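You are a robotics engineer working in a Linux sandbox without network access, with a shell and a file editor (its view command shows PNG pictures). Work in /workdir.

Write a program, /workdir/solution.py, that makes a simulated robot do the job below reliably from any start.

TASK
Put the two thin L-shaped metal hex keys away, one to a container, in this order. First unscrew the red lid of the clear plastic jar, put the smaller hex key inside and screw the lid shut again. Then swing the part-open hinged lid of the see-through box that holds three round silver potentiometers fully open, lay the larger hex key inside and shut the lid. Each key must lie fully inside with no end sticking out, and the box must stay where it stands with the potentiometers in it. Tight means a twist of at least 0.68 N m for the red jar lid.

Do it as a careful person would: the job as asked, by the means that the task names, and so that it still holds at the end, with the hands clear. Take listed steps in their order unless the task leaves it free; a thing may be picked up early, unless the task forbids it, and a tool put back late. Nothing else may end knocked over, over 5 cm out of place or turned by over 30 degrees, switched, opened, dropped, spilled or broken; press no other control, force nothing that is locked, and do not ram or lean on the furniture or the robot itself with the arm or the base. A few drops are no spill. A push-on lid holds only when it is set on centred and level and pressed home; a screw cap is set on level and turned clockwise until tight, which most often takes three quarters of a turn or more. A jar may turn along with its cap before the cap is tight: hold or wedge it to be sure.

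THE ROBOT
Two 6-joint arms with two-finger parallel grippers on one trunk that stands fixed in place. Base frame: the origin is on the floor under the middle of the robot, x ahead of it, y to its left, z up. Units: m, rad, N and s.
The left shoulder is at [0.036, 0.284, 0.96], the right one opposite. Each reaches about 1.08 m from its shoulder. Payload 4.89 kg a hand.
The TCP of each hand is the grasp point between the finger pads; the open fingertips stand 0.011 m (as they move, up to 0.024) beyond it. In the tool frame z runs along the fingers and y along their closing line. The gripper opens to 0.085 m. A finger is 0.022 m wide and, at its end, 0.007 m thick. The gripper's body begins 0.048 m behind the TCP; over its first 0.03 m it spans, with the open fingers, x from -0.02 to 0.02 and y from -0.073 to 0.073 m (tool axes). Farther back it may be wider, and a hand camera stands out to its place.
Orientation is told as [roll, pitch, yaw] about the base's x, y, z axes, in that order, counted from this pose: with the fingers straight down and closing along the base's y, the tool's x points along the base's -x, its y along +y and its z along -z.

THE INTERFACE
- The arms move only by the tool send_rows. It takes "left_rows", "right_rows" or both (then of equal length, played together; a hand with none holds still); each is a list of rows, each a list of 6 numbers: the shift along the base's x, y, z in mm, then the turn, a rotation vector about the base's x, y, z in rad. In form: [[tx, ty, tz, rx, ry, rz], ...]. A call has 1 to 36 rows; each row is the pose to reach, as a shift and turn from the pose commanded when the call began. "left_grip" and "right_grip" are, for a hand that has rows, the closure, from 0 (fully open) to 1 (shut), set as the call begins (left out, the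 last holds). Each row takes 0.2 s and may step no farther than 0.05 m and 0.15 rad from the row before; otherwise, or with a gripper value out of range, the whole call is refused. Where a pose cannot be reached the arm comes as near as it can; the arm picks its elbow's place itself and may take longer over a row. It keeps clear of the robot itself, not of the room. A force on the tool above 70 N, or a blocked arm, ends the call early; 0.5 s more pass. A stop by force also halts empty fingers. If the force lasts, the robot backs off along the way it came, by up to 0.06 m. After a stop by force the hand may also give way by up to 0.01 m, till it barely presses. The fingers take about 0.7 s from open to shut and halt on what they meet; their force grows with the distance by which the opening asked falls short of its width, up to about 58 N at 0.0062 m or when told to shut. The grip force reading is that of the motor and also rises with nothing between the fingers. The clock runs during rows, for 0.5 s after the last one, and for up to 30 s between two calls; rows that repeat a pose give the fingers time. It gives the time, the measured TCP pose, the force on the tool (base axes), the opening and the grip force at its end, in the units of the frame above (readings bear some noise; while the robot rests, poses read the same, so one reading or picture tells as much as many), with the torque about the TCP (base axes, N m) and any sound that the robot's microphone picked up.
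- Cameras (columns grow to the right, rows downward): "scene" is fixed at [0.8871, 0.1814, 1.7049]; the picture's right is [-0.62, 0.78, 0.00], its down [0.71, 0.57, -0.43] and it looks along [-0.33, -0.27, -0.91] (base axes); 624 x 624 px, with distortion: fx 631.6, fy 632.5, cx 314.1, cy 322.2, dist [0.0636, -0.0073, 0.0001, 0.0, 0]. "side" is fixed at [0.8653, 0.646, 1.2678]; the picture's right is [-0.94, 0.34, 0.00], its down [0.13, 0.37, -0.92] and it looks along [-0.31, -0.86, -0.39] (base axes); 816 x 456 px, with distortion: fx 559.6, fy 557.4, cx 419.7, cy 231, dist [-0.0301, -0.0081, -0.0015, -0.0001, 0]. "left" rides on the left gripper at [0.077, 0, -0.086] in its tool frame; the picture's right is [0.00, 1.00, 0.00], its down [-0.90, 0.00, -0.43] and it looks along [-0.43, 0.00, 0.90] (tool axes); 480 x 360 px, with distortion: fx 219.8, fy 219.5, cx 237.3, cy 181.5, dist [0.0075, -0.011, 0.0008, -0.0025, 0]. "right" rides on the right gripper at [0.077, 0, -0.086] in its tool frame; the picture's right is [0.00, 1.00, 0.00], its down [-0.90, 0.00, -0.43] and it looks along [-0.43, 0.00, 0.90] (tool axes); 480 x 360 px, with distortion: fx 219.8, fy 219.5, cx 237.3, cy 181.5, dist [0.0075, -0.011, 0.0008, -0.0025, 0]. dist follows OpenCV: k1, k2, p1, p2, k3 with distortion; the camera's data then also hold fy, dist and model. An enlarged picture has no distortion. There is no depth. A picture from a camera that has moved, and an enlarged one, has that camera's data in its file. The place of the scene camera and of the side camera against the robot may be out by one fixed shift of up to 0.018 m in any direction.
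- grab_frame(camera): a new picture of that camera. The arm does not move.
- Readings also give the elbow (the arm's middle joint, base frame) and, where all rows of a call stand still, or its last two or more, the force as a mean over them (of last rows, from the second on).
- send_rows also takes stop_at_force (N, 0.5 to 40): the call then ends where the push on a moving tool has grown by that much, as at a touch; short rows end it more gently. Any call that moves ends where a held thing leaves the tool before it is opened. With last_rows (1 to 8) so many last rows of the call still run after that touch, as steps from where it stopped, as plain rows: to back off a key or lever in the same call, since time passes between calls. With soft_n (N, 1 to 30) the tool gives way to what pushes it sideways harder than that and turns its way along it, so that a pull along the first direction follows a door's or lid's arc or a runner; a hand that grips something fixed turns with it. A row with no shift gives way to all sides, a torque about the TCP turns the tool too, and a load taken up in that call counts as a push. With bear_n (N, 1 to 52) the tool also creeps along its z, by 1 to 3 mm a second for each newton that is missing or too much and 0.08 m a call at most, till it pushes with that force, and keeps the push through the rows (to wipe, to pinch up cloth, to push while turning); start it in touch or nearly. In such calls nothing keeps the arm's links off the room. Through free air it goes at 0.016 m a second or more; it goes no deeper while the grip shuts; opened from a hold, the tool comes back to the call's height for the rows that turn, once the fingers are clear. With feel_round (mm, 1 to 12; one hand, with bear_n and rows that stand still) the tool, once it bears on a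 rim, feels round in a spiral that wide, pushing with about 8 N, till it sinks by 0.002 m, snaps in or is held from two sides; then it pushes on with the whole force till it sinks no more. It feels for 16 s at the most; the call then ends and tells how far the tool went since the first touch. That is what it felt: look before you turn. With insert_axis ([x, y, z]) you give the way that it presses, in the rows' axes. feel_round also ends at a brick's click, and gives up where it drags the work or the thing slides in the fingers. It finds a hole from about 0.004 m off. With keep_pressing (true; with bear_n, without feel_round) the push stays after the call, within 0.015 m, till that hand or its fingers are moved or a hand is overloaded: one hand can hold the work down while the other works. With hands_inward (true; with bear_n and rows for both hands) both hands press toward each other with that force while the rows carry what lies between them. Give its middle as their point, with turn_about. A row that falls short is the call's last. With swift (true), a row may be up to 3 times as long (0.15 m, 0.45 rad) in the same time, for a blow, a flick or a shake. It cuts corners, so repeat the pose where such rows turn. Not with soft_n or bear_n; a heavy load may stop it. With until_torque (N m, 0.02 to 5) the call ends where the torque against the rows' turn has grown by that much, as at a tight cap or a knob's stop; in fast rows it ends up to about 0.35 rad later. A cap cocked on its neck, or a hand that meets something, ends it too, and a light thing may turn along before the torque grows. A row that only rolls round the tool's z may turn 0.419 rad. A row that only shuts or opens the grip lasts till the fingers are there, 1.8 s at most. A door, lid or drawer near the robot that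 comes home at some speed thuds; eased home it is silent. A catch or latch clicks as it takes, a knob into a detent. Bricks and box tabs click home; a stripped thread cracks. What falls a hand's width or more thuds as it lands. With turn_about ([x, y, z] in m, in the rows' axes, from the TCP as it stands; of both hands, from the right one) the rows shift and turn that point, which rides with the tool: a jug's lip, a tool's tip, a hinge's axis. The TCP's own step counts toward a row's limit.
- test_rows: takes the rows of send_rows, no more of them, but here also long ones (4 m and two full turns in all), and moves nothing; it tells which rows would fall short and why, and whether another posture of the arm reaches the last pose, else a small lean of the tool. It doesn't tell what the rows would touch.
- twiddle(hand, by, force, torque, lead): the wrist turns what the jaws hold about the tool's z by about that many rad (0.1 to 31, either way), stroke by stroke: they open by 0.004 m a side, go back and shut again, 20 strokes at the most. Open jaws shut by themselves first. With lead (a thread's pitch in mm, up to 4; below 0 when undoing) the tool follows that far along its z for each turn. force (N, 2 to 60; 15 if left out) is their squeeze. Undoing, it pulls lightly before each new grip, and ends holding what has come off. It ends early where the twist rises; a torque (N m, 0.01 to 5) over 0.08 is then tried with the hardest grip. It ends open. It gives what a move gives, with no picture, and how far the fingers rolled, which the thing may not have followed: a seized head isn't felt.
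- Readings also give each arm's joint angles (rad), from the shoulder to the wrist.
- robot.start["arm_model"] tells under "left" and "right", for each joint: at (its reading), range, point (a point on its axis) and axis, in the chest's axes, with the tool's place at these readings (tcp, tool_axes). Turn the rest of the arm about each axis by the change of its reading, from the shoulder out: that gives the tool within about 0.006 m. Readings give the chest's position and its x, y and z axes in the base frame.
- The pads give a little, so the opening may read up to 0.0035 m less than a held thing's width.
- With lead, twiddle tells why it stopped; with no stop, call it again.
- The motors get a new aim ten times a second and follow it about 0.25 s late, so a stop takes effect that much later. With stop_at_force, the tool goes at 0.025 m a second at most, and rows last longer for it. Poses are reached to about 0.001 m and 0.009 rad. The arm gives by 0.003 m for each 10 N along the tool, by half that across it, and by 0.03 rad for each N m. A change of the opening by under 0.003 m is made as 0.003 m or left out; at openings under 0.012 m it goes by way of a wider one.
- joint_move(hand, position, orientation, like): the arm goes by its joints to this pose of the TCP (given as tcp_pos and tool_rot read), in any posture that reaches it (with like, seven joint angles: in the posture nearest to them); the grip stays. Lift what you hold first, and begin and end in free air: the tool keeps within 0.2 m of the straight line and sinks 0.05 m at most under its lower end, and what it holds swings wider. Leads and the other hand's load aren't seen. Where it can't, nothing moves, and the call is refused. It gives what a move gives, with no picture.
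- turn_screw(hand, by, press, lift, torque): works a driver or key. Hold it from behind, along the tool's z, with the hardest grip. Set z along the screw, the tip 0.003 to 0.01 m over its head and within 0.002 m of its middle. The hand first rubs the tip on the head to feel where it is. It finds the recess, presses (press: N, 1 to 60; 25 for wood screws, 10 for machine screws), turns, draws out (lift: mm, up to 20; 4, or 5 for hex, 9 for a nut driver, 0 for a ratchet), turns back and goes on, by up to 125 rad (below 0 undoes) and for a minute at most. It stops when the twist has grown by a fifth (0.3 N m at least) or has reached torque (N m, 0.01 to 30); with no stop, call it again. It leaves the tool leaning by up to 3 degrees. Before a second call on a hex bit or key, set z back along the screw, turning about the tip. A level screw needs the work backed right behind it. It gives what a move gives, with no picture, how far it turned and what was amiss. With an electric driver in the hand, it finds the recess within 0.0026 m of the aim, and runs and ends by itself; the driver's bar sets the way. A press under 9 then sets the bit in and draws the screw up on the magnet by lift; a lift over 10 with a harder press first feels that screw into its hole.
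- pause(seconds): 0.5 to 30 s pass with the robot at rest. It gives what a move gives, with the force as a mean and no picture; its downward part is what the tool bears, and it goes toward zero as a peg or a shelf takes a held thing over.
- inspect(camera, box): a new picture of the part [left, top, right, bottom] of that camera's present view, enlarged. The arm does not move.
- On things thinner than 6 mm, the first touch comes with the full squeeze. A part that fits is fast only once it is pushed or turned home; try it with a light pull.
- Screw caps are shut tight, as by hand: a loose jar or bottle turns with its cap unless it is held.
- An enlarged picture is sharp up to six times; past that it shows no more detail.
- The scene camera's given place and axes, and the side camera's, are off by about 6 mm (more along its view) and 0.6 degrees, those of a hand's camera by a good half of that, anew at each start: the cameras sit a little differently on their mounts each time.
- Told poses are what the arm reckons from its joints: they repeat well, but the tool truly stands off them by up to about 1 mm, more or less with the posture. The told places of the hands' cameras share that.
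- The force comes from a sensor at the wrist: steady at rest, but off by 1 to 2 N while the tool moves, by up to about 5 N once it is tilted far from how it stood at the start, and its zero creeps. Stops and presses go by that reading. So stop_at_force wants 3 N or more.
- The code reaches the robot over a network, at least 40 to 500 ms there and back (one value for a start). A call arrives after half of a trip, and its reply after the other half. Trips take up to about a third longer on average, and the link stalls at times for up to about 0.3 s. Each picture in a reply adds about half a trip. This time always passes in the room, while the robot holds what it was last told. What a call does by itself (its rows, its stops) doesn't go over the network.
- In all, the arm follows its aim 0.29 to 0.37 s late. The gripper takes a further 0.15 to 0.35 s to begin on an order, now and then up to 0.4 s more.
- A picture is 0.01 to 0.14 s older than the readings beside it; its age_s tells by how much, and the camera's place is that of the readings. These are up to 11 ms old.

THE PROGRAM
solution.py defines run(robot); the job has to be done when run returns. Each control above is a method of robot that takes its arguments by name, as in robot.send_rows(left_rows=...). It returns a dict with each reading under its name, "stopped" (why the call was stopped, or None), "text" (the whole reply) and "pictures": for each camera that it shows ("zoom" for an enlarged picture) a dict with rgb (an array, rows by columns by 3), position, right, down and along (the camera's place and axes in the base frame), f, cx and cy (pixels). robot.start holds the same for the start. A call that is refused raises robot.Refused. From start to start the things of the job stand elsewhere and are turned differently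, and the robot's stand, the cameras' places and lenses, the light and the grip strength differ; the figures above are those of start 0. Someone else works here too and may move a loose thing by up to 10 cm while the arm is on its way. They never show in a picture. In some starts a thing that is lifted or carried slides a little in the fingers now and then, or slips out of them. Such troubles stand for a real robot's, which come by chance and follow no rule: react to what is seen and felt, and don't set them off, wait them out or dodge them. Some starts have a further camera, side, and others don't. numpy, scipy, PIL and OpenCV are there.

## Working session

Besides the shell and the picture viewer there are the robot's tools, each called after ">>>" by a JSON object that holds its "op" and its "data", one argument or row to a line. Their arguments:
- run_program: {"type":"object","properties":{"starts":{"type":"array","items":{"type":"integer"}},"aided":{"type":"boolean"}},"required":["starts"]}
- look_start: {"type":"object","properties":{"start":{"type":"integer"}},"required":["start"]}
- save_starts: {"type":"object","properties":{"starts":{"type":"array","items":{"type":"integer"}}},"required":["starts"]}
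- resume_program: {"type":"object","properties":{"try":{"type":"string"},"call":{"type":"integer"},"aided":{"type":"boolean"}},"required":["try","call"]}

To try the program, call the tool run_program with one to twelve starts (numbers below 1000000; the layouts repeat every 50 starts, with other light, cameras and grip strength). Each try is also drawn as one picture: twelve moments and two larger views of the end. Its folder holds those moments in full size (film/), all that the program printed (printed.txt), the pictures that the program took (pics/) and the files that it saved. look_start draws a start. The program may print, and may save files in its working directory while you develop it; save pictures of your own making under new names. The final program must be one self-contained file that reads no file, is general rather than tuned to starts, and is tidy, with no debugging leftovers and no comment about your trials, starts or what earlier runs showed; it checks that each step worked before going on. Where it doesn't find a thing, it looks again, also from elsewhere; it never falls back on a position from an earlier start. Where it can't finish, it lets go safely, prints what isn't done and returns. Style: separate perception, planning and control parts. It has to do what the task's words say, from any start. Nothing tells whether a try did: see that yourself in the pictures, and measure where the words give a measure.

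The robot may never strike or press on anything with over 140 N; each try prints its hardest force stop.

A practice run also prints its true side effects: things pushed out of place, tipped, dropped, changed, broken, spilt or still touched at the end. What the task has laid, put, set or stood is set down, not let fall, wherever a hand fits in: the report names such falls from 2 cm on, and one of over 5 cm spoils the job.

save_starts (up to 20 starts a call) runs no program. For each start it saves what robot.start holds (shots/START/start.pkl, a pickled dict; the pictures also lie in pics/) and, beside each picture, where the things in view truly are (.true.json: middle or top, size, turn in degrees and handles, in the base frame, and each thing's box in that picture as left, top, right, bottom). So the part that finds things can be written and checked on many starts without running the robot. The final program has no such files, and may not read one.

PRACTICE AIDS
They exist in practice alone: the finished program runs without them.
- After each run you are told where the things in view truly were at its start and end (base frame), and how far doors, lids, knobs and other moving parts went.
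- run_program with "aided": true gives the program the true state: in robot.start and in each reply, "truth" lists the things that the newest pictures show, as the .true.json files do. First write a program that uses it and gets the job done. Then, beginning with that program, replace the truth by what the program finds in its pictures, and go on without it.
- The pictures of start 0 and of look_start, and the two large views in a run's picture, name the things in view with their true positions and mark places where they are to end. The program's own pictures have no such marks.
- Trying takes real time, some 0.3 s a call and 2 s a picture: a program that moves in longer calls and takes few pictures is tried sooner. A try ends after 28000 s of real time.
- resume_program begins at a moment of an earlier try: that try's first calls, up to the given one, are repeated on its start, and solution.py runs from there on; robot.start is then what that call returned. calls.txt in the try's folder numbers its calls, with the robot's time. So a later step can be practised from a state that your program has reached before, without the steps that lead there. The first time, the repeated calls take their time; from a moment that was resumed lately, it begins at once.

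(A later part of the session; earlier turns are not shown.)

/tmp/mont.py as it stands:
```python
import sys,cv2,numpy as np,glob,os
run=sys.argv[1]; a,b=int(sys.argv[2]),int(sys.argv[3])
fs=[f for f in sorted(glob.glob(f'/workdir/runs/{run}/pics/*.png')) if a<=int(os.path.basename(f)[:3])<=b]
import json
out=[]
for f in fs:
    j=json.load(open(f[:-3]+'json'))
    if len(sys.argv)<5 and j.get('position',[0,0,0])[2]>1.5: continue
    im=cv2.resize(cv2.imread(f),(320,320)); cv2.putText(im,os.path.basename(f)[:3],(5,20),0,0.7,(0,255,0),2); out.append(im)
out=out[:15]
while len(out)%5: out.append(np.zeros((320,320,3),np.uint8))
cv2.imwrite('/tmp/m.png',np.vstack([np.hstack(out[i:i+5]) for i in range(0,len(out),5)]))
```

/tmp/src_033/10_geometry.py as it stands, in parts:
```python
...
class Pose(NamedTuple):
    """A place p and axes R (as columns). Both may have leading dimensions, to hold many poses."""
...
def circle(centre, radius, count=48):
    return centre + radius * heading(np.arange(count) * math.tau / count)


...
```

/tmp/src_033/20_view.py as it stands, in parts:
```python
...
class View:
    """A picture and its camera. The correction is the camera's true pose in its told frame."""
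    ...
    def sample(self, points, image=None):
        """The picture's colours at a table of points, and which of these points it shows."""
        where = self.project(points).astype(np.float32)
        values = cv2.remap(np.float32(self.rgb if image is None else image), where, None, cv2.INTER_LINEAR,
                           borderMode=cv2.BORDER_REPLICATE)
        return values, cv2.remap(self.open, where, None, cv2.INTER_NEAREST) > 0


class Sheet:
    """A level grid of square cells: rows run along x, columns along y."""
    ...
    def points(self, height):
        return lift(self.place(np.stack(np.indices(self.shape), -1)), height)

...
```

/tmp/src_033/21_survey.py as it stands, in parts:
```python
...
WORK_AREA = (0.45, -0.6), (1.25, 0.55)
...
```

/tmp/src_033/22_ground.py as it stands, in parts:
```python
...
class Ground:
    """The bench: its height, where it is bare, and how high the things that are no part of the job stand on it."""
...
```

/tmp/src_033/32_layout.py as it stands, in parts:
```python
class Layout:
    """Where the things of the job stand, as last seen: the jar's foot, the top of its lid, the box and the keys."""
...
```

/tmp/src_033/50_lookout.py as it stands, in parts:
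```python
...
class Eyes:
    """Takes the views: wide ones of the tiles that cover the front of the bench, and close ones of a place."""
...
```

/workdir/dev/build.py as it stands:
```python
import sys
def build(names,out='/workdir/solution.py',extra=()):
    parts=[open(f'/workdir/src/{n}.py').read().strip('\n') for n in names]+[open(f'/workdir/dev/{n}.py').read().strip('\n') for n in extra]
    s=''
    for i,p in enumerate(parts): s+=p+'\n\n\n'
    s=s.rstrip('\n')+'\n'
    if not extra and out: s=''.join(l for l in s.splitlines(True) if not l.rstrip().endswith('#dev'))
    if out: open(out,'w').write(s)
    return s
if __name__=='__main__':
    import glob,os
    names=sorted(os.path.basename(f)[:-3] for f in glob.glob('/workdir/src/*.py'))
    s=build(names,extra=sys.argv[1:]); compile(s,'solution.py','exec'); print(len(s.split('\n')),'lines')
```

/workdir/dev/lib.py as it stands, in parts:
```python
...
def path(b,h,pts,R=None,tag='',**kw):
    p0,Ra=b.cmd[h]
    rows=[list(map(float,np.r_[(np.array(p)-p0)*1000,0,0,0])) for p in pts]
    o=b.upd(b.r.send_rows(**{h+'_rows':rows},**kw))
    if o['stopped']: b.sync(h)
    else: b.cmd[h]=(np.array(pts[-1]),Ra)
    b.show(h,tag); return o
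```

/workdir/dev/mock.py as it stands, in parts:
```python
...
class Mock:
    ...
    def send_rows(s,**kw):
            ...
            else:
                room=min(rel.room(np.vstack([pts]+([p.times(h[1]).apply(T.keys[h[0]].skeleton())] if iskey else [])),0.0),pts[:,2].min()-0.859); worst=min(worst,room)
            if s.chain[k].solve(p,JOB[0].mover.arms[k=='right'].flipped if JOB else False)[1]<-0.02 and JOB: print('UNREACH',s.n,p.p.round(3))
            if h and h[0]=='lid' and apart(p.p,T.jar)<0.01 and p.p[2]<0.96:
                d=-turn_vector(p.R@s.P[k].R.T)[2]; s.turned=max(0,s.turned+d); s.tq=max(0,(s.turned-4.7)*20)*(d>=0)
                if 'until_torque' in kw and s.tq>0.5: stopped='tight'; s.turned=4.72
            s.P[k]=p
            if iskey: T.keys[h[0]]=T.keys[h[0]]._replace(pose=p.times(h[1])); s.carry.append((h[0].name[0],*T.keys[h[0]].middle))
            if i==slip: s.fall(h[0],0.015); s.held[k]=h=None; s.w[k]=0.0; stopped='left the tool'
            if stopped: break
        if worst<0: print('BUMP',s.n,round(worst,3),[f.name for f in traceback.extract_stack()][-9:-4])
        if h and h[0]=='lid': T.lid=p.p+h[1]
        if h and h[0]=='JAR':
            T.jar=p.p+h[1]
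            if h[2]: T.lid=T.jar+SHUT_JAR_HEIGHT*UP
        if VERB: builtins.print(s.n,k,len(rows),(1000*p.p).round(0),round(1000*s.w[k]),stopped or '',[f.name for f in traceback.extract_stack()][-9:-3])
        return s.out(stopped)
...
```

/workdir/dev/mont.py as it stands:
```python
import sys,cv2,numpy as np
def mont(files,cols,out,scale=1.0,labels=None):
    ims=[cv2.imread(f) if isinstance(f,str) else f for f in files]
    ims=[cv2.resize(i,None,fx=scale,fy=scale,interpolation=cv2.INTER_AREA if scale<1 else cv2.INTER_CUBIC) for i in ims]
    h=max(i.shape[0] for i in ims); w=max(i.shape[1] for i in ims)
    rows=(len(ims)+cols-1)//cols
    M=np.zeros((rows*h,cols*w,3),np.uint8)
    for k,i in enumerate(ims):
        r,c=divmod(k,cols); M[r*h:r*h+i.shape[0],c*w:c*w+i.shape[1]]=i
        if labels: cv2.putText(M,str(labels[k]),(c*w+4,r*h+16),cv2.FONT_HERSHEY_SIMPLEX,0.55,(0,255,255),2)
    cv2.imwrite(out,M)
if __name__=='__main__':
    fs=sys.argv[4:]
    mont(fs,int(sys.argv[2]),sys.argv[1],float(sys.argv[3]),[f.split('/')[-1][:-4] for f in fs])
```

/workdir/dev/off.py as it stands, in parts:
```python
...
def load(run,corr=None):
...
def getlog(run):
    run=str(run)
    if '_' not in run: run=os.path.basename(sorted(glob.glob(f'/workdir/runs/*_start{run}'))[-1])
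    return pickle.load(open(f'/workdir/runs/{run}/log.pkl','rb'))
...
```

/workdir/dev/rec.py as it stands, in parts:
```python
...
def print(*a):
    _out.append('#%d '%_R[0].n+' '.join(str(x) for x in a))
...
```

View /tmp/m.png

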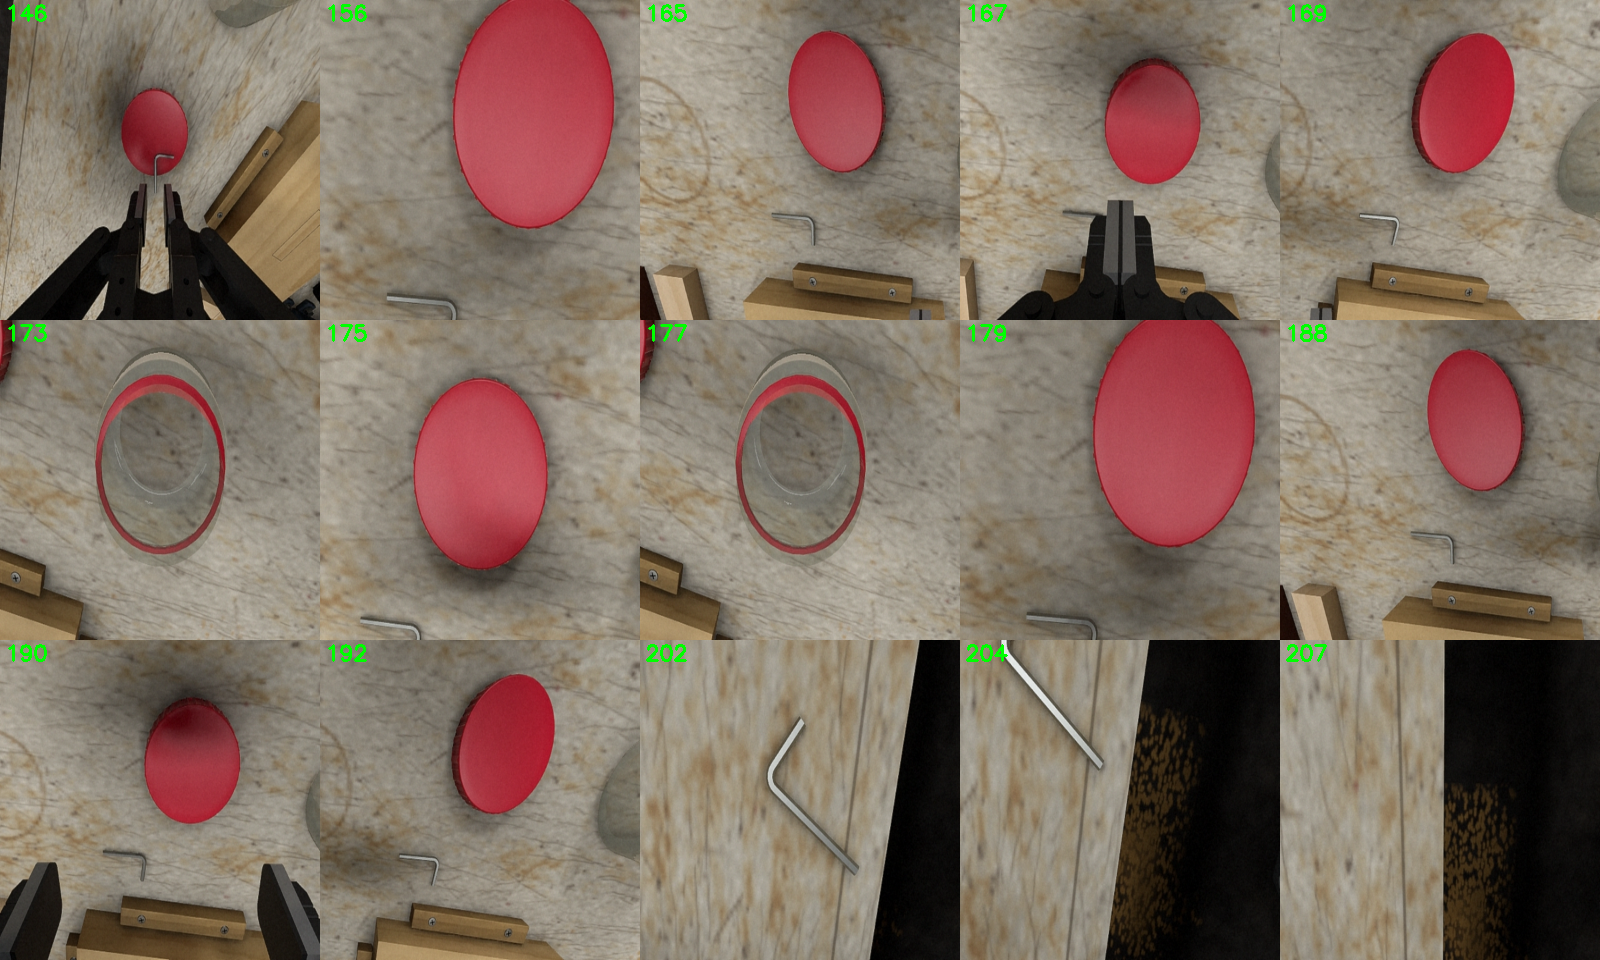

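```bash
cd /workdir; cat > /tmp/d1.py <<'E'
import pickle,glob,os,numpy as np,collections
c=collections.Counter(); n=0
for f in sorted(glob.glob('/workdir/runs/*/log.pkl')):
    run=f.split('/')[-2]
    if int(run[:3])<22 : continue
    sol=open(os.path.dirname(f)+'/solution.py').read()
    if 'DROP' in sol or 'droptest' in sol.lower(): tagd='D'
    else: tagd=''
    log=pickle.load(open(f,'rb'))[0]; n+=1
    for e in log:
        if 'left the tool' in e['text']:
            t=e['tag'].split('/')
            print(run,tagd,e['call'],'/'.join(t[1:5]),e['text'][:60].replace('\n',' '))
            c['/'.join(t[1:4])]+=1
print(n,c)
E
python /tmp/d1.py 2>&1 | tail -70; grep -H "is not in the" runs/02[2-9]_*/out.txt runs/03[0-2]_*/out.txt
```

```text
022_start1  203 stow_large_key/go/_travel/follow t: 464.0 left_tcp_pos: [0.4497, 0.45, 1.2004] left_tool_rot:
022_start2  204 stow_large_key/go/_travel/follow t: 441.5 left_tcp_pos: [0.7962, 0.0193, 0.9372] left_tool_ro
022_start9  107 stow_small_key/lay_down/go/_travel t: 255.4 left_tcp_pos: [0.4498, 0.4498, 1.1999] left_tool_ro
023_start13 D 102 _travel/follow t: 232.4 left_tcp_pos: [0.8093, 0.0988, 0.9055] left_tool_ro
023_start18 D 66 _travel/follow t: 165.5 left_tcp_pos: [0.7935, 0.0626, 0.9336] left_tool_ro
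023_start18 D 97 _travel/follow t: 230.7 left_tcp_pos: [0.754, -0.0001, 0.9052] left_tool_ro
023_start19 D 66 _travel/follow t: 144.8 left_tcp_pos: [0.7811, 0.1804, 0.9062] left_tool_ro
024_start13 D 68 _travel/follow t: 163.7 left_tcp_pos: [0.8131, 0.1203, 0.9052] left_tool_ro
024_start13 D 89 _travel/follow t: 202.2 left_tcp_pos: [0.7931, 0.0843, 0.9058] left_tool_ro
025_start13 D 140 pick_up/lift_off/nudge t: 332.4 left_tcp_pos: [0.4503, 0.45, 1.1998] left_tool_rot:
025_start13 D 162 _travel/follow t: 371.2 left_tcp_pos: [0.45, 0.4501, 1.1999] left_tool_rot:
025_start13 D 416 _travel/follow t: 869.5 left_tcp_pos: [0.4497, 0.4504, 1.2002] left_tool_ro
025_start13 D 443 pick_up/lift_off/nudge t: 911.2 left_tcp_pos: [0.4497, 0.4504, 1.2002] left_tool_ro
025_start19 D 140 _travel/follow t: 322.5 left_tcp_pos: [0.4501, 0.4499, 1.1997] left_tool_ro
026_start58  253 stow_large_key/go/_travel/follow t: 642.4 left_tcp_pos: [0.4506, 0.4507, 1.1998] left_tool_ro
026_start77  130 stow_small_key/lay_down/go/_travel t: 342.9 left_tcp_pos: [0.4504, 0.4495, 1.1993] left_tool_ro
026_start97  109 stow_small_key/fetch_key/pick_up/pinch t: 258.8 left_tcp_pos: [0.4497, 0.4497, 1.2001] left_tool_ro
027_start67  106 stow_small_key/fetch_key/pick_up/pinch t: 256.8 left_tcp_pos: [0.4499, 0.4498, 1.1999] left_tool_ro
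027_start67  224 stow_large_key/fetch_key/pick_up/pinch t: 516.1 left_tcp_pos: [0.8186, 0.2398, 0.9104] left_tool_ro
028_start79  109 stow_small_key/lay_down/go/_travel t: 262.6 left_tcp_pos: [0.45, 0.4495, 1.1996] left_tool_rot:
028_start80  204 stow_large_key/fetch_key/pick_up/pinch t: 505.0 left_tcp_pos: [0.7718, 0.1374, 0.9103] left_tool_ro
028_start80  225 stow_large_key/go/_travel/follow t: 551.2 left_tcp_pos: [0.8091, 0.0287, 0.9286] left_tool_ro
028_start85  123 stow_small_key/go/_travel/follow t: 313.1 left_tcp_pos: [0.4504, 0.4503, 1.1997] left_tool_ro
028_start88  105 stow_small_key/lay_down/go/_travel t: 251.1 left_tcp_pos: [0.4501, 0.4502, 1.2002] left_tool_ro
028_start88  140 stow_small_key/lay_down/go/_travel t: 320.4 left_tcp_pos: [0.45, 0.4502, 1.2002] left_tool_rot:
028_start88  164 stow_small_key/fetch_key/pick_up/pinch t: 366.6 left_tcp_pos: [0.4501, 0.4503, 1.2002] left_tool_ro
028_start88  201 stow_small_key/go/_travel/follow t: 450.2 left_tcp_pos: [0.4499, 0.4504, 1.2002] left_tool_ro
028_start88  329 stow_large_key/go/_travel/follow t: 729.0 left_tcp_pos: [0.4499, 0.4498, 1.1997] left_tool_ro
029_start93  116 stow_small_key/lay_down/go/_travel t: 299.5 left_tcp_pos: [0.4496, 0.4502, 1.1998] left_tool_ro
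029_start93  255 stow_large_key/go/_travel/follow t: 633.2 left_tcp_pos: [0.7202, 0.0745, 0.9256] left_tool_ro
029_start94  220 stow_large_key/go/_travel/follow t: 514.3 left_tcp_pos: [0.7264, 0.0857, 0.9068] left_tool_ro
030_start88 D 847 _travel/follow t: 1667.7 left_tcp_pos: [0.4501, 0.4501, 1.1999] left_tool_r
032_start88 D 396 lay_down/go/_travel/follow t: 812.0 left_tcp_pos: [0.4501, 0.4498, 1.1999] left_tool_ro
032_start88 D 544 pick_up/pinch/lift_off/nudge t: 1139.8 left_tcp_pos: [0.4496, 0.4498, 1.1999] left_tool_r
69 Counter({'_travel/follow': 10, 'stow_large_key/go/_travel': 7, 'stow_small_key/lay_down/go': 6, 'stow_small_key/fetch_key/pick_up': 3, 'pick_up/lift_off/nudge': 2, 'stow_large_key/fetch_key/pick_up': 2, 'stow_small_key/go/_travel': 2, 'lay_down/go/_travel': 1, 'pick_up/pinch/lift_off': 1})
runs/025_start13/out.txt:#140 trouble the small hex key is not in the right hand
runs/025_start13/out.txt:#443 trouble the small hex key is not in the right hand
runs/026_start97/out.txt:#109 Trouble with "put the small key into the jar": the small hex key is not in the right hand.
runs/027_start67/out.txt:#106 Trouble with "put the small key into the jar": the small hex key is not in the right hand.
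runs/027_start67/out.txt:#224 Trouble with "lay the large key into the box": the large hex key is not in the left hand.
runs/028_start80/out.txt:#204 Trouble with "lay the large key into the box": the large hex key is not in the left hand.
runs/028_start88/out.txt:#164 Trouble with "put the small key into the jar": the small hex key is not in the right hand.
runs/032_start88/out.txt:#544 trouble the large hex key is not in the right hand
```

```bash
cd /workdir; cat src/41_mover.py; grep -n "def plan_vantage" -A22 src/31_routes.py; grep -n "def park_pose" -A12 src/31_routes.py; cat dev/mk.sh; wc -l dev/*.py; grep -n "Eyes\|Change\|scene_views\|KeySearch\|Overview" dev/*.py
```

```text
class Mover:
    """Takes the hands about on free ways, one at a time: the other is parked, unless it holds the jar."""

    def __init__(self, rig, layout):
        self.arms, self.layout = list(rig.arms.values()), layout

    def relief(self, *without, arm=None):
        return self.layout.relief(without, [other for other in self.arms if other.flipped and other is not arm])

    @property
    def free_arms(self):
        return [arm for arm in self.arms if not arm.flipped]

    def parked(self, arm):
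        return length(arm.pose.p - park_pose(arm).p) < 0.01

    def _travel(self, arm, goal):
        if length(arm.pose.p - goal.p) < 0.002 and length(turn_vector(arm.pose.R @ goal.R.T)) < 0.015:
            return
        plan = plan_carry if arm.load else plan_route
        stopped = arm.follow(plan(arm, self.relief(arm=arm), goal))
        if stopped or length(arm.pose.p - goal.p) > 0.005:
            raise Trouble(f'the {arm.side} hand did not get to {goal.p.round(3)}: {stopped}')

    def park(self, but=None):
        for arm in self.free_arms:
            if arm is not but and not self.parked(arm):
                self._travel(arm, park_pose(arm))

    def go(self, arm, goal):
        self.park(but=arm)
        self._travel(arm, goal)

    def _change_posture(self, arm, change, pose):
        """Makes a change of posture at the pose or, if the joints find no way there, farther from the bench."""
        self.park()
        for back in (0.0, 0.09, 0.18):
            try:
                return change(Pose(lift(pose.backed(back).p, pose.p[2]), pose.R))
            except Trouble:
                continue
        raise Trouble(f'the {arm.side} wrist does not turn over')

    def flip(self, arm, ready):
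        """Turns the arm's wrist over, to reach in from the side."""
        self._change_posture(arm, lambda pose: arm.change_posture(pose, True), ready)

    def unflip(self, arm):
        """Lets go of the jar, draws back and parks."""
        def leave_by(pose):
            arm.move(pose, 0.035)
            arm.change_posture(park_pose(arm), False)

        self.park()
        if apart(arm.pose.p, self.layout.jar) < RUN_UP - 0.005:
            arm.set_opening(FULL_OPENING)
            arm.move(arm.pose.backed(RUN_UP), 0.012)
        back, level = arm.pose.backed(0.12 if arm.pose.p[2] < self.layout.ground.height + 0.1 else 0.0), 0.25
        self._change_posture(arm, leave_by, Pose(lift(back.p, self.layout.ground.height + level), back.R))
162:def plan_vantage(arm, relief, target, offset, aside):
163-    """(cost, pose) from which the hand's camera sees the target freely.
164-
165-    The hand stands at about that offset from it, in its own axes, and is turned aside by about that angle.
166-    """
167-    outward = bearing(target - arm.chain.base)
168-    options = list(itertools.product(np.radians(np.arange(-180, 180, 20)), np.radians([0, 12, 24, 36]), (0, 0.04)))
169-    poses = stack([Pose(target, hand_axes(outward + aside + swing, lean, outward))
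170-                   .times(Pose(np.array(offset), np.eye(3))).backed(farther) for swing, lean, farther in options])
171-    eye = poses.apply(CAMERA_IN_TOOL[None])
172-    sight = eye + np.linspace(0, 0.75, 30)[:, None] * (target - eye)
173-    cost = abs(np.array(options)) @ [0.5, 2.0, 8.0] + 2.0 * (relief.room(sight, MARGINS[1]) < 0)
174-    skin = np.vstack([hand_points(opening) for opening in (arm.opening, FULL_OPENING / 2, FULL_OPENING)])
175-    cost[margin_of(arm, relief, poses, skin) < MARGINS[-1]] = np.inf
176-    return cost.min(), poses.pick(cost.argmin())
177-
178-
179-def park_pose(arm):
180-    return Pose(np.array([0.45, math.copysign(0.45, arm.chain.base[1]), arm.chain.base[2] + 0.24]), hand_axes(0.0))
181-
182-
183-def survey_poses(arm):
184-    """Two pairs of poses for stereo views of the arm's half of the bench, and a lower one between them."""
179:def park_pose(arm):
180-    return Pose(np.array([0.45, math.copysign(0.45, arm.chain.base[1]), arm.chain.base[2] + 0.24]), hand_axes(0.0))
181-
182-
183-def survey_poses(arm):
184-    """Two pairs of poses for stereo views of the arm's half of the bench, and a lower one between them."""
185-    sign, level = np.sign(arm.chain.base[1]), park_pose(arm).p[2]
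186-    stations = ((0.7, 0.04, 0, 0, 0), (0.7, -0.04, 0, 0, 0), (0.74, 0, -0.08, 90, 0),
187-                (0.74, -0.04, 0.05, 155, 35), (0.74, 0.04, 0.05, 155, 35))
188-    return [Pose(np.array([x, sign * (0.15 + aside) - 0.05, level + rise]),
189-                 hand_axes(-sign * radians(yaw), radians(lean), 0.0)) for x, aside, rise, yaw, lean in stations]
#!/bin/bash
# runs the mock on two cores: mk.sh seeds...
export OMP_NUM_THREADS=1; a=(); b=(); i=0
for s in "$@"; do if (( i++ % 2 )); then b+=($s); else a+=($s); fi; done
timeout 570 python -u /workdir/dev/mock.py ${a[@]} > /tmp/m1.txt 2>&1 &
timeout 570 python -u /workdir/dev/mock.py ${b[@]} > /tmp/m2.txt 2>&1; wait; cat /tmp/m1.txt /tmp/m2.txt
    5 dev/ask.py
   17 dev/asktest.py
   13 dev/build.py
   43 dev/d1.py
   36 dev/droptest.py
   35 dev/e1.py
   35 dev/e2.py
   41 dev/e3.py
   57 dev/e4.py
   37 dev/e5.py
   43 dev/e6.py
    3 dev/ed.py
   15 dev/endcheck.py
   45 dev/exp1.py
   43 dev/exp2.py
    7 dev/exp3.py
   17 dev/gr.py
   24 dev/inhand.py
   18 dev/inlid.py
   13 dev/k1.py
   19 dev/keyeval.py
   16 dev/layouts.py
  109 dev/lib.py
  136 dev/mock.py
   14 dev/mont.py
   59 dev/off.py
   45 dev/rec.py
   13 dev/rect.py
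   14 dev/slips.py
    6 dev/summ.py
   15 dev/t_chain.py
   32 dev/tr.py
   24 dev/world.py
 1049 total
dev/asktest.py:17:            yield run[4:]+f'#{n}',size,np.array(ast.literal_eval(m[3])),float(m[4]),Change(b,a,L.box.pose.p+0.03*UP),vs,L,t,b,a
dev/mock.py:121:    g['Change']=Ch; g['find_key_askew']=lambda *a: None
dev/mock.py:129:    Job.push_flap=pf; Eyes.spots=spots
```

```bash
cd /workdir; sed -n 85,136p dev/mock.py; cat dev/ed.py; grep -n "class Key\b" -A45 src/15_shapes.py | sed -n 1,60p; grep -n "def seen_against" -A5 src/*.py; grep -n "def circle" -A5 src/*.py; cat dev/off.py
```

```text
        if h and h[0]=='lid': T.lid=p.p+h[1]
        if h and h[0]=='JAR':
            T.jar=p.p+h[1]
            if h[2]: T.lid=T.jar+SHUT_JAR_HEIGHT*UP
        if VERB: builtins.print(s.n,k,len(rows),(1000*p.p).round(0),round(1000*s.w[k]),stopped or '',[f.name for f in traceback.extract_stack()][-9:-3])
        return s.out(stopped)
SH=shove; PF=Job.push_flap; JI=Job.__init__; JOB=[]
def ji(self,*a): JI(self,*a); JOB[:]=[self]
Job.__init__=ji
class FV:
    def __init__(s,c): s.camera=c
def patch(m):
    T=m.T; g=globals(); JOB.clear()
    def sv(rig):
        for arm in rig.arms.values():
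            arm.set_opening(0.02)
            for pose in [park_pose(arm)]+survey_poses(arm)+[park_pose(arm)]: arm.follow(thinned(sweep(arm,pose),0.04))
        return T.ground
    m.pics=0
    def cu(self,c,*a): m.pics+=1; return FV(c)
    g['survey']=sv; Rig.close_up=cu
    def truth(sight):
        if sight is JAR: return Round(T.lid,True) if T.jar_covered else Round(T.jar+RING_HEIGHT*UP,False)
        if sight is LOOSE_LID: return None if T.jar_covered else Round(T.lid,True)
        if sight is BOX: return T.box
        return T.keys.get(sight.size)
    def place(f): return f.centre if isinstance(f,Round) else f.pose.p if isinstance(f,Box) else f.middle
    def spots(self,sight,views): f=truth(sight); return [] if f is None else [lift(place(f),0.86)]
    def measure(sight,view,p,layout): f=truth(sight); return f if f is not None and apart(place(f),p)<0.025 else None
    RoundSight.measure=BoxSight.measure=KeySight.measure=measure
    g['still_there']=lambda view,top: bool(min(apart(top,T.jar),apart(top,T.lid))<0.005)
    class Ch:
        def __init__(s,*a): pass
        def covers(s,k): return True
        def places(s): return np.array([lift(k.middle,0.86) for k in T.keys.values()]).reshape(-1,3)
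        def area(s,holds,h): return 4e-4*((LARGE_KEY if holds.__name__=='in_box' else SMALL_KEY) in m.inside)
    g['Change']=Ch; g['find_key_askew']=lambda *a: None
    def pf(self,arm,poses):
        PF(self,arm,poses); T.box=T.box._replace(angle=FLAP_OPEN if poses[-1].p[0]>poses[0].p[0] else 0.0)
    def sh(arm,pose,floor,shift):
        SH(arm,pose,floor,shift)
        for size,k in T.keys.items():
            if apart(k.line(),pose.p+pose.R[:,2]*fingertip(0)).min()<0.04: T.keys[size]=k._replace(pose=k.pose.shifted(shift*0.6))
    g['shove']=sh
    Job.push_flap=pf; Eyes.spots=spots
if __name__=='__main__':
  for n in (map(int,sys.argv[1:]) if sys.argv[1:] else range(50)):
    m=Mock(n); patch(m); t=time.time(); lines=[]
    print=lambda *a: (lines.append(' '.join(map(str,a))),VERB and builtins.print(*a))
    try: run(m); res=''
    except Exception as e: res=' '.join(traceback.format_exc().split())[-200:]
    builtins.print(n,m.n,'calls',m.pics,'pics',m.rows,'rows %.0fs'%(time.time()-t),len(m.inside),res,[l.replace('Trouble with ','')[:110] for l in dict.fromkeys(lines) if any(w in l for w in('rouble','BUMP','UNREACH','MOVED','barred')) and 'left the tool' not in l][:6] or '',[l[:40] for l in lines if 'ot done' in l] or '',flush=True)
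def sub(p,a,b):
    import glob
    p=glob.glob('/workdir/src/'+p+'*')[0]; s=open(p).read(); assert s.count(a)==1,(p,s.count(a),a); open(p,'w').write(s.replace(a,b))
68:class Key(NamedTuple):
69-    """A hex key. Its frame sits in the bend, x along the long arm; the short arm is on that side (+1 or -1) of y."""
70-    size: KeySize
71-    side: int
72-    pose: Pose
73-    score: float = 0.0
74-
75-    def skeleton(self, step=0.004):
76-        """The middle line in the key's own frame, from the long arm's end to the short arm's."""
77-        return along_line([(self.size.long, 0, 0), (0, 0, 0), self.size.short * heading(self.side * KEY_BEND)], step)
78-
79-    def line(self):
80-        return self.pose.apply(self.skeleton())
81-
82-    @property
83-    def middle(self):
84-        return self.line().mean(0)
85-
86-    @property
87-    def is_level(self):
88-        return np.ptp(self.line()[:, 2]) < 0.0001
89-
90-    def is_like(self, other, tolerance):
91-        return other.size == self.size and length(other.line() - self.line()).max() < tolerance
92-
93-
94-class Load(NamedTuple):
95-    """What a hand carries: its width between the fingers, its skin in the tool frame, and the key if it is one."""
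96-    name: str
97-    width: float
98-    points: np.ndarray
99-    key: Key = None
100-
101-
102-LID_LOAD = Load('jar lid', 2 * LID_RADIUS, circle(LID_HEIGHT * UP, LID_RADIUS))
103-
104-
105-class Box(NamedTuple):
106-    """The parts box, the angle of its hinged lid (the flap) and the feet of the potentiometers in its frame."""
107-    pose: Pose
108-    angle: float
109-    pots: np.ndarray
110-
111-
112-def flap_point(angle, radius):
113-    """The point of the flap's middle line at that distance from the hinge, in the box's frame."""
src/10_geometry.py:98:def seen_against(eye, points, height):
src/10_geometry.py-99-    """Where on a level plane these points appear to an eye."""
src/10_geometry.py-100-    return eye + (points - eye) * (height - eye[2]) / (points[..., 2:] - eye[2])
src/10_geometry.py-101-
src/10_geometry.py-102-
src/10_geometry.py-103-def circle(centre, radius, count=48):
src/10_geometry.py:103:def circle(centre, radius, count=48):
src/10_geometry.py-104-    return centre + radius * heading(np.arange(count) * math.tau / count)
src/10_geometry.py-105-
src/10_geometry.py-106-
src/10_geometry.py-107-def along_line(corners, step):
src/10_geometry.py-108-    """Points at most a step apart along a chain of straight pieces."""
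import sys,glob,os,pickle,time
sys.path.insert(0,'/workdir/dev')
from build import build
from mont import mont
_names=sorted(os.path.basename(f)[:-3] for f in glob.glob('/workdir/src/*.py'))
open('/tmp/sol_off.py','w').write(build(_names,out=None))
exec(compile(open('/tmp/sol_off.py').read(),'/tmp/sol_off.py','exec'))
np.set_printoptions(precision=4,suppress=True,linewidth=200)
IDENT=Pose(np.zeros(3),np.eye(3))
def load(run,corr=None):
    log=pickle.load(open(f'/workdir/runs/{run}/log.pkl','rb')); out=[]
    for e in log:
        for c,p in e['pictures'].items():
            if 'rgb' not in p: continue
            cam=e['kw'].get('camera',c); st=e['state']; hand=(); tool=None
            if cam in('left','right'):
                tool=Pose(np.array(st[cam+'_tcp_pos']),Rotation.from_euler('xyz',st[cam+'_tool_rot']).as_matrix()@TOOL_DOWN)
                hand=[tool.apply(x) for x in hand_silhouette(max(0,st[cam+'_width']))]
                p={**p,'position':tool.apply(CAMERA_IN_TOOL)}
            v=View(cam,p,(corr or {}).get(cam,IDENT),hand); v.tag=e['tag'] or 'start'; v.truth=e['truth']; v.call=e['call']; v.tool=tool; v.state=st
            out.append(v)
    return out
def bgr(a): return np.ascontiguousarray(np.clip(a,0,255).astype(np.uint8)[...,::-1])
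def topview(a): return np.ascontiguousarray(a[::-1,::-1])
RUNS12=[f'012_start{s}' for s in (8,10,22,26,43,47,15,48,36,11,17,25)]
RUNS13=[f'013_start{s}' for s in (3,27,33,20,42,45)]
def getlog(run):
    run=str(run)
    if '_' not in run: run=os.path.basename(sorted(glob.glob(f'/workdir/runs/*_start{run}'))[-1])
    return pickle.load(open(f'/workdir/runs/{run}/log.pkl','rb'))
def toolpose(st,side): return Pose(np.array(st[side+'_tcp_pos']),Rotation.from_euler('xyz',st[side+'_tool_rot']).as_matrix()@TOOL_DOWN)
def load2(run):
    log,ex=getlog(run); out={}; corr={c:Pose(*v) for c,v in ex.get('corr',{}).items()}
    for e in log:
        for c,p in e['pictures'].items():
            cam=e['kw'].get('camera',c); st=e['state']; hand=(); tool=None; p={**p,'rgb':cv2.imdecode(p['rgb'],1)}
            if cam in('left','right'):
                tool=toolpose(st,cam); hand=[tool.apply(x) for x in hand_silhouette(max(0,st[cam+'_width']))]
                p={**p,'position':tool.apply(CAMERA_IN_TOOL)}
            v=View(cam,p,corr.get(cam,IDENT),hand); v.tag=e['tag']; v.truth=e['truth']; v.call=e['call']; v.tool=tool; v.state=st
            out[e['call'] or cam]=v
    L=None
    if 'ground' in ex:
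        g=Ground.__new__(Ground); g.__dict__.update(ex['ground']); g.height=float(g.height); g.sheet=Sheet(*WORK_AREA,0.004); L=Layout(g)
    return out,L
def show(views,size=400,cols=3,out='/tmp/m.png'):
    ims=[]
    for v in views:
        im=bgr(v.rgb) if hasattr(v,'rgb') else v
        im=cv2.resize(im,(size,size),interpolation=cv2.INTER_AREA)
        if hasattr(v,'call'): cv2.putText(im,f'{v.call} {v.camera}',(5,18),0,0.6,(255,0,0),2)
        ims.append(im)
    while len(ims)%cols: ims.append(ims[0]*0)
    cv2.imwrite(out,np.vstack([np.hstack(ims[i:i+cols]) for i in range(0,len(ims),cols)]))
def boxviews():
    out=[]
    for d,h,a in pickle.load(open('/tmp/boxviews.pkl','rb')):
        v=View.__new__(View); v.__dict__.update(d); v.told=Pose(*v.told); v.correction=Pose(*v.correction); out.append((v,h,a))
    return out
```

```bash
cd /workdir; cat > /tmp/d2.py <<'E'
exec(open('/workdir/dev/off.py').read())
for f in sorted(glob.glob('/workdir/runs/02[6-9]_*/log.pkl')):
    run=f.split('/')[-2]
    log,ex=getlog(run)
    g=Ground.__new__(Ground); g.__dict__.update(ex['ground']); g.height=float(g.height); g.sheet=Sheet(*WORK_AREA,0.004)
    p=log[0]['pictures']['scene']; p={**p,'rgb':cv2.imdecode(p['rgb'],1)}
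    v=View('scene',p,Pose(*ex['corr']['scene']),())
    e=Eyes(None,None,Layout(g))
    out=[]
    for t in e.tiles:
        pts=Sheet(t-(0.15,0.09,0),t+(0.15,0.09,0),0.005).points(g.height)
        out.append(round(float(v.sample(pts)[1].mean()),2))
    print(run,out,[bool(v.sample(circle(t,0.09)[None])[1].all()) for t in e.tiles],e.tiles[0].round(2))
E
python /tmp/d2.py
```

```text
026_start55 [0.96, 1.0, 1.0, 1.0, 0.71] [False, True, True, True, False] [ 0.79 -0.41  0.86]
026_start58 [0.58, 1.0, 1.0, 1.0, 1.0] [False, True, True, True, True] [ 0.79 -0.41  0.86]
026_start65 [0.27, 1.0, 1.0, 1.0, 0.97] [False, True, True, True, True] [ 0.8  -0.41  0.86]
026_start72 [0.16, 1.0, 1.0, 1.0, 0.99] [False, True, True, True, True] [ 0.84 -0.41  0.86]
026_start76 [0.13, 0.94, 1.0, 1.0, 1.0] [False, True, True, True, True] [ 0.74 -0.41  0.86]
026_start77 [0.92, 1.0, 1.0, 0.95, 0.25] [True, True, True, True, False] [ 0.79 -0.41  0.86]
026_start89 [0.51, 1.0, 1.0, 1.0, 0.93] [False, True, True, True, False] [ 0.79 -0.41  0.86]
026_start96 [1.0, 1.0, 1.0, 1.0, 0.56] [True, True, True, True, False] [ 0.79 -0.41  0.86]
026_start97 [0.37, 1.0, 1.0, 1.0, 0.91] [False, True, True, True, True] [ 0.79 -0.41  0.86]
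026_start98 [0.49, 1.0, 1.0, 1.0, 1.0] [False, True, True, True, True] [ 0.79 -0.41  0.86]
027_start55 [0.96, 1.0, 1.0, 1.0, 0.71] [False, True, True, True, False] [ 0.79 -0.41  0.86]
027_start65 [0.27, 1.0, 1.0, 1.0, 0.97] [False, True, True, True, True] [ 0.8  -0.41  0.86]
027_start66 [1.0, 1.0, 1.0, 1.0, 1.0] [True, True, True, True, True] [ 0.79 -0.41  0.86]
027_start67 [1.0, 1.0, 1.0, 1.0, 0.67] [True, True, True, True, False] [ 0.79 -0.41  0.86]
027_start70 [0.68, 0.89, 0.96, 1.0, 0.35] [False, True, True, True, False] [ 0.74 -0.41  0.86]
027_start71 [0.77, 0.98, 1.0, 1.0, 0.52] [False, True, True, True, False] [ 0.79 -0.41  0.86]
027_start73 [0.33, 0.92, 1.0, 1.0, 1.0] [False, True, True, True, True] [ 0.84 -0.41  0.86]
027_start74 [1.0, 1.0, 1.0, 1.0, 1.0] [True, True, True, True, True] [ 0.84 -0.41  0.86]
027_start75 [1.0, 1.0, 1.0, 1.0, 1.0] [True, True, True, True, True] [ 0.74 -0.41  0.86]
027_start76 [0.13, 0.94, 1.0, 1.0, 1.0] [False, True, True, True, True] [ 0.74 -0.41  0.86]
027_start78 [0.93, 1.0, 1.0, 1.0, 0.93] [True, True, True, True, True] [ 0.84 -0.41  0.86]
027_start79 [0.72, 1.0, 1.0, 1.0, 0.53] [False, True, True, True, False] [ 0.8  -0.41  0.86]
028_start79 [0.73, 1.0, 1.0, 1.0, 0.53] [False, True, True, True, False] [ 0.8  -0.41  0.86]
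028_start80 [0.07, 0.84, 1.0, 1.0, 1.0] [False, False, True, True, True] [ 0.79 -0.41  0.86]
028_start81 [0.78, 1.0, 1.0, 0.93, 0.54] [False, True, True, True, False] [ 0.79 -0.41  0.86]
028_start82 [0.35, 1.0, 1.0, 1.0, 1.0] [False, True, True, True, True] [ 0.74 -0.41  0.86]
028_start83 [1.0, 1.0, 1.0, 1.0, 0.15] [True, True, True, True, False] [ 0.79 -0.41  0.86]
028_start84 [0.98, 1.0, 1.0, 0.91, 0.11] [True, True, True, False, False] [ 0.79 -0.41  0.86]
028_start85 [0.74, 1.0, 1.0, 1.0, 0.48] [False, True, True, True, False] [ 0.79 -0.41  0.86]
028_start86 [0.69, 1.0, 1.0, 0.93, 0.5] [False, True, True, True, False] [ 0.74 -0.41  0.86]
028_start87 [0.67, 1.0, 1.0, 1.0, 0.86] [False, True, True, True, True] [ 0.79 -0.41  0.86]
028_start88 [0.99, 1.0, 1.0, 1.0, 0.59] [True, True, True, True, False] [ 0.8  -0.41  0.86]
028_start90 [0.94, 1.0, 1.0, 1.0, 0.97] [False, True, True, True, True] [ 0.79 -0.41  0.86]
028_start91 [0.8, 1.0, 1.0, 1.0, 1.0] [False, True, True, True, True] [ 0.79 -0.41  0.86]
029_start82 [0.36, 1.0, 1.0, 1.0, 1.0] [False, True, True, True, True] [ 0.74 -0.41  0.86]
029_start87 [0.67, 1.0, 1.0, 1.0, 0.86] [False, True, True, True, True] [ 0.79 -0.41  0.86]
029_start88 [0.99, 1.0, 1.0, 1.0, 0.59] [True, True, True, True, False] [ 0.8  -0.41  0.86]
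029_start92 [1.0, 1.0, 1.0, 1.0, 1.0] [True, True, True, True, True] [ 0.84 -0.41  0.86]
029_start93 [0.89, 1.0, 1.0, 0.95, 0.3] [True, True, True, True, False] [ 0.74 -0.41  0.86]
029_start94 [1.0, 1.0, 1.0, 0.97, 0.06] [True, True, True, True, False] [ 0.74 -0.41  0.86]
029_start95 [0.96, 1.0, 1.0, 1.0, 0.52] [False, True, True, True, False] [ 0.75 -0.41  0.86]
029_start99 [0.92, 1.0, 1.0, 0.65, 0.07] [True, True, True, False, False] [ 0.74 -0.41  0.86]
```

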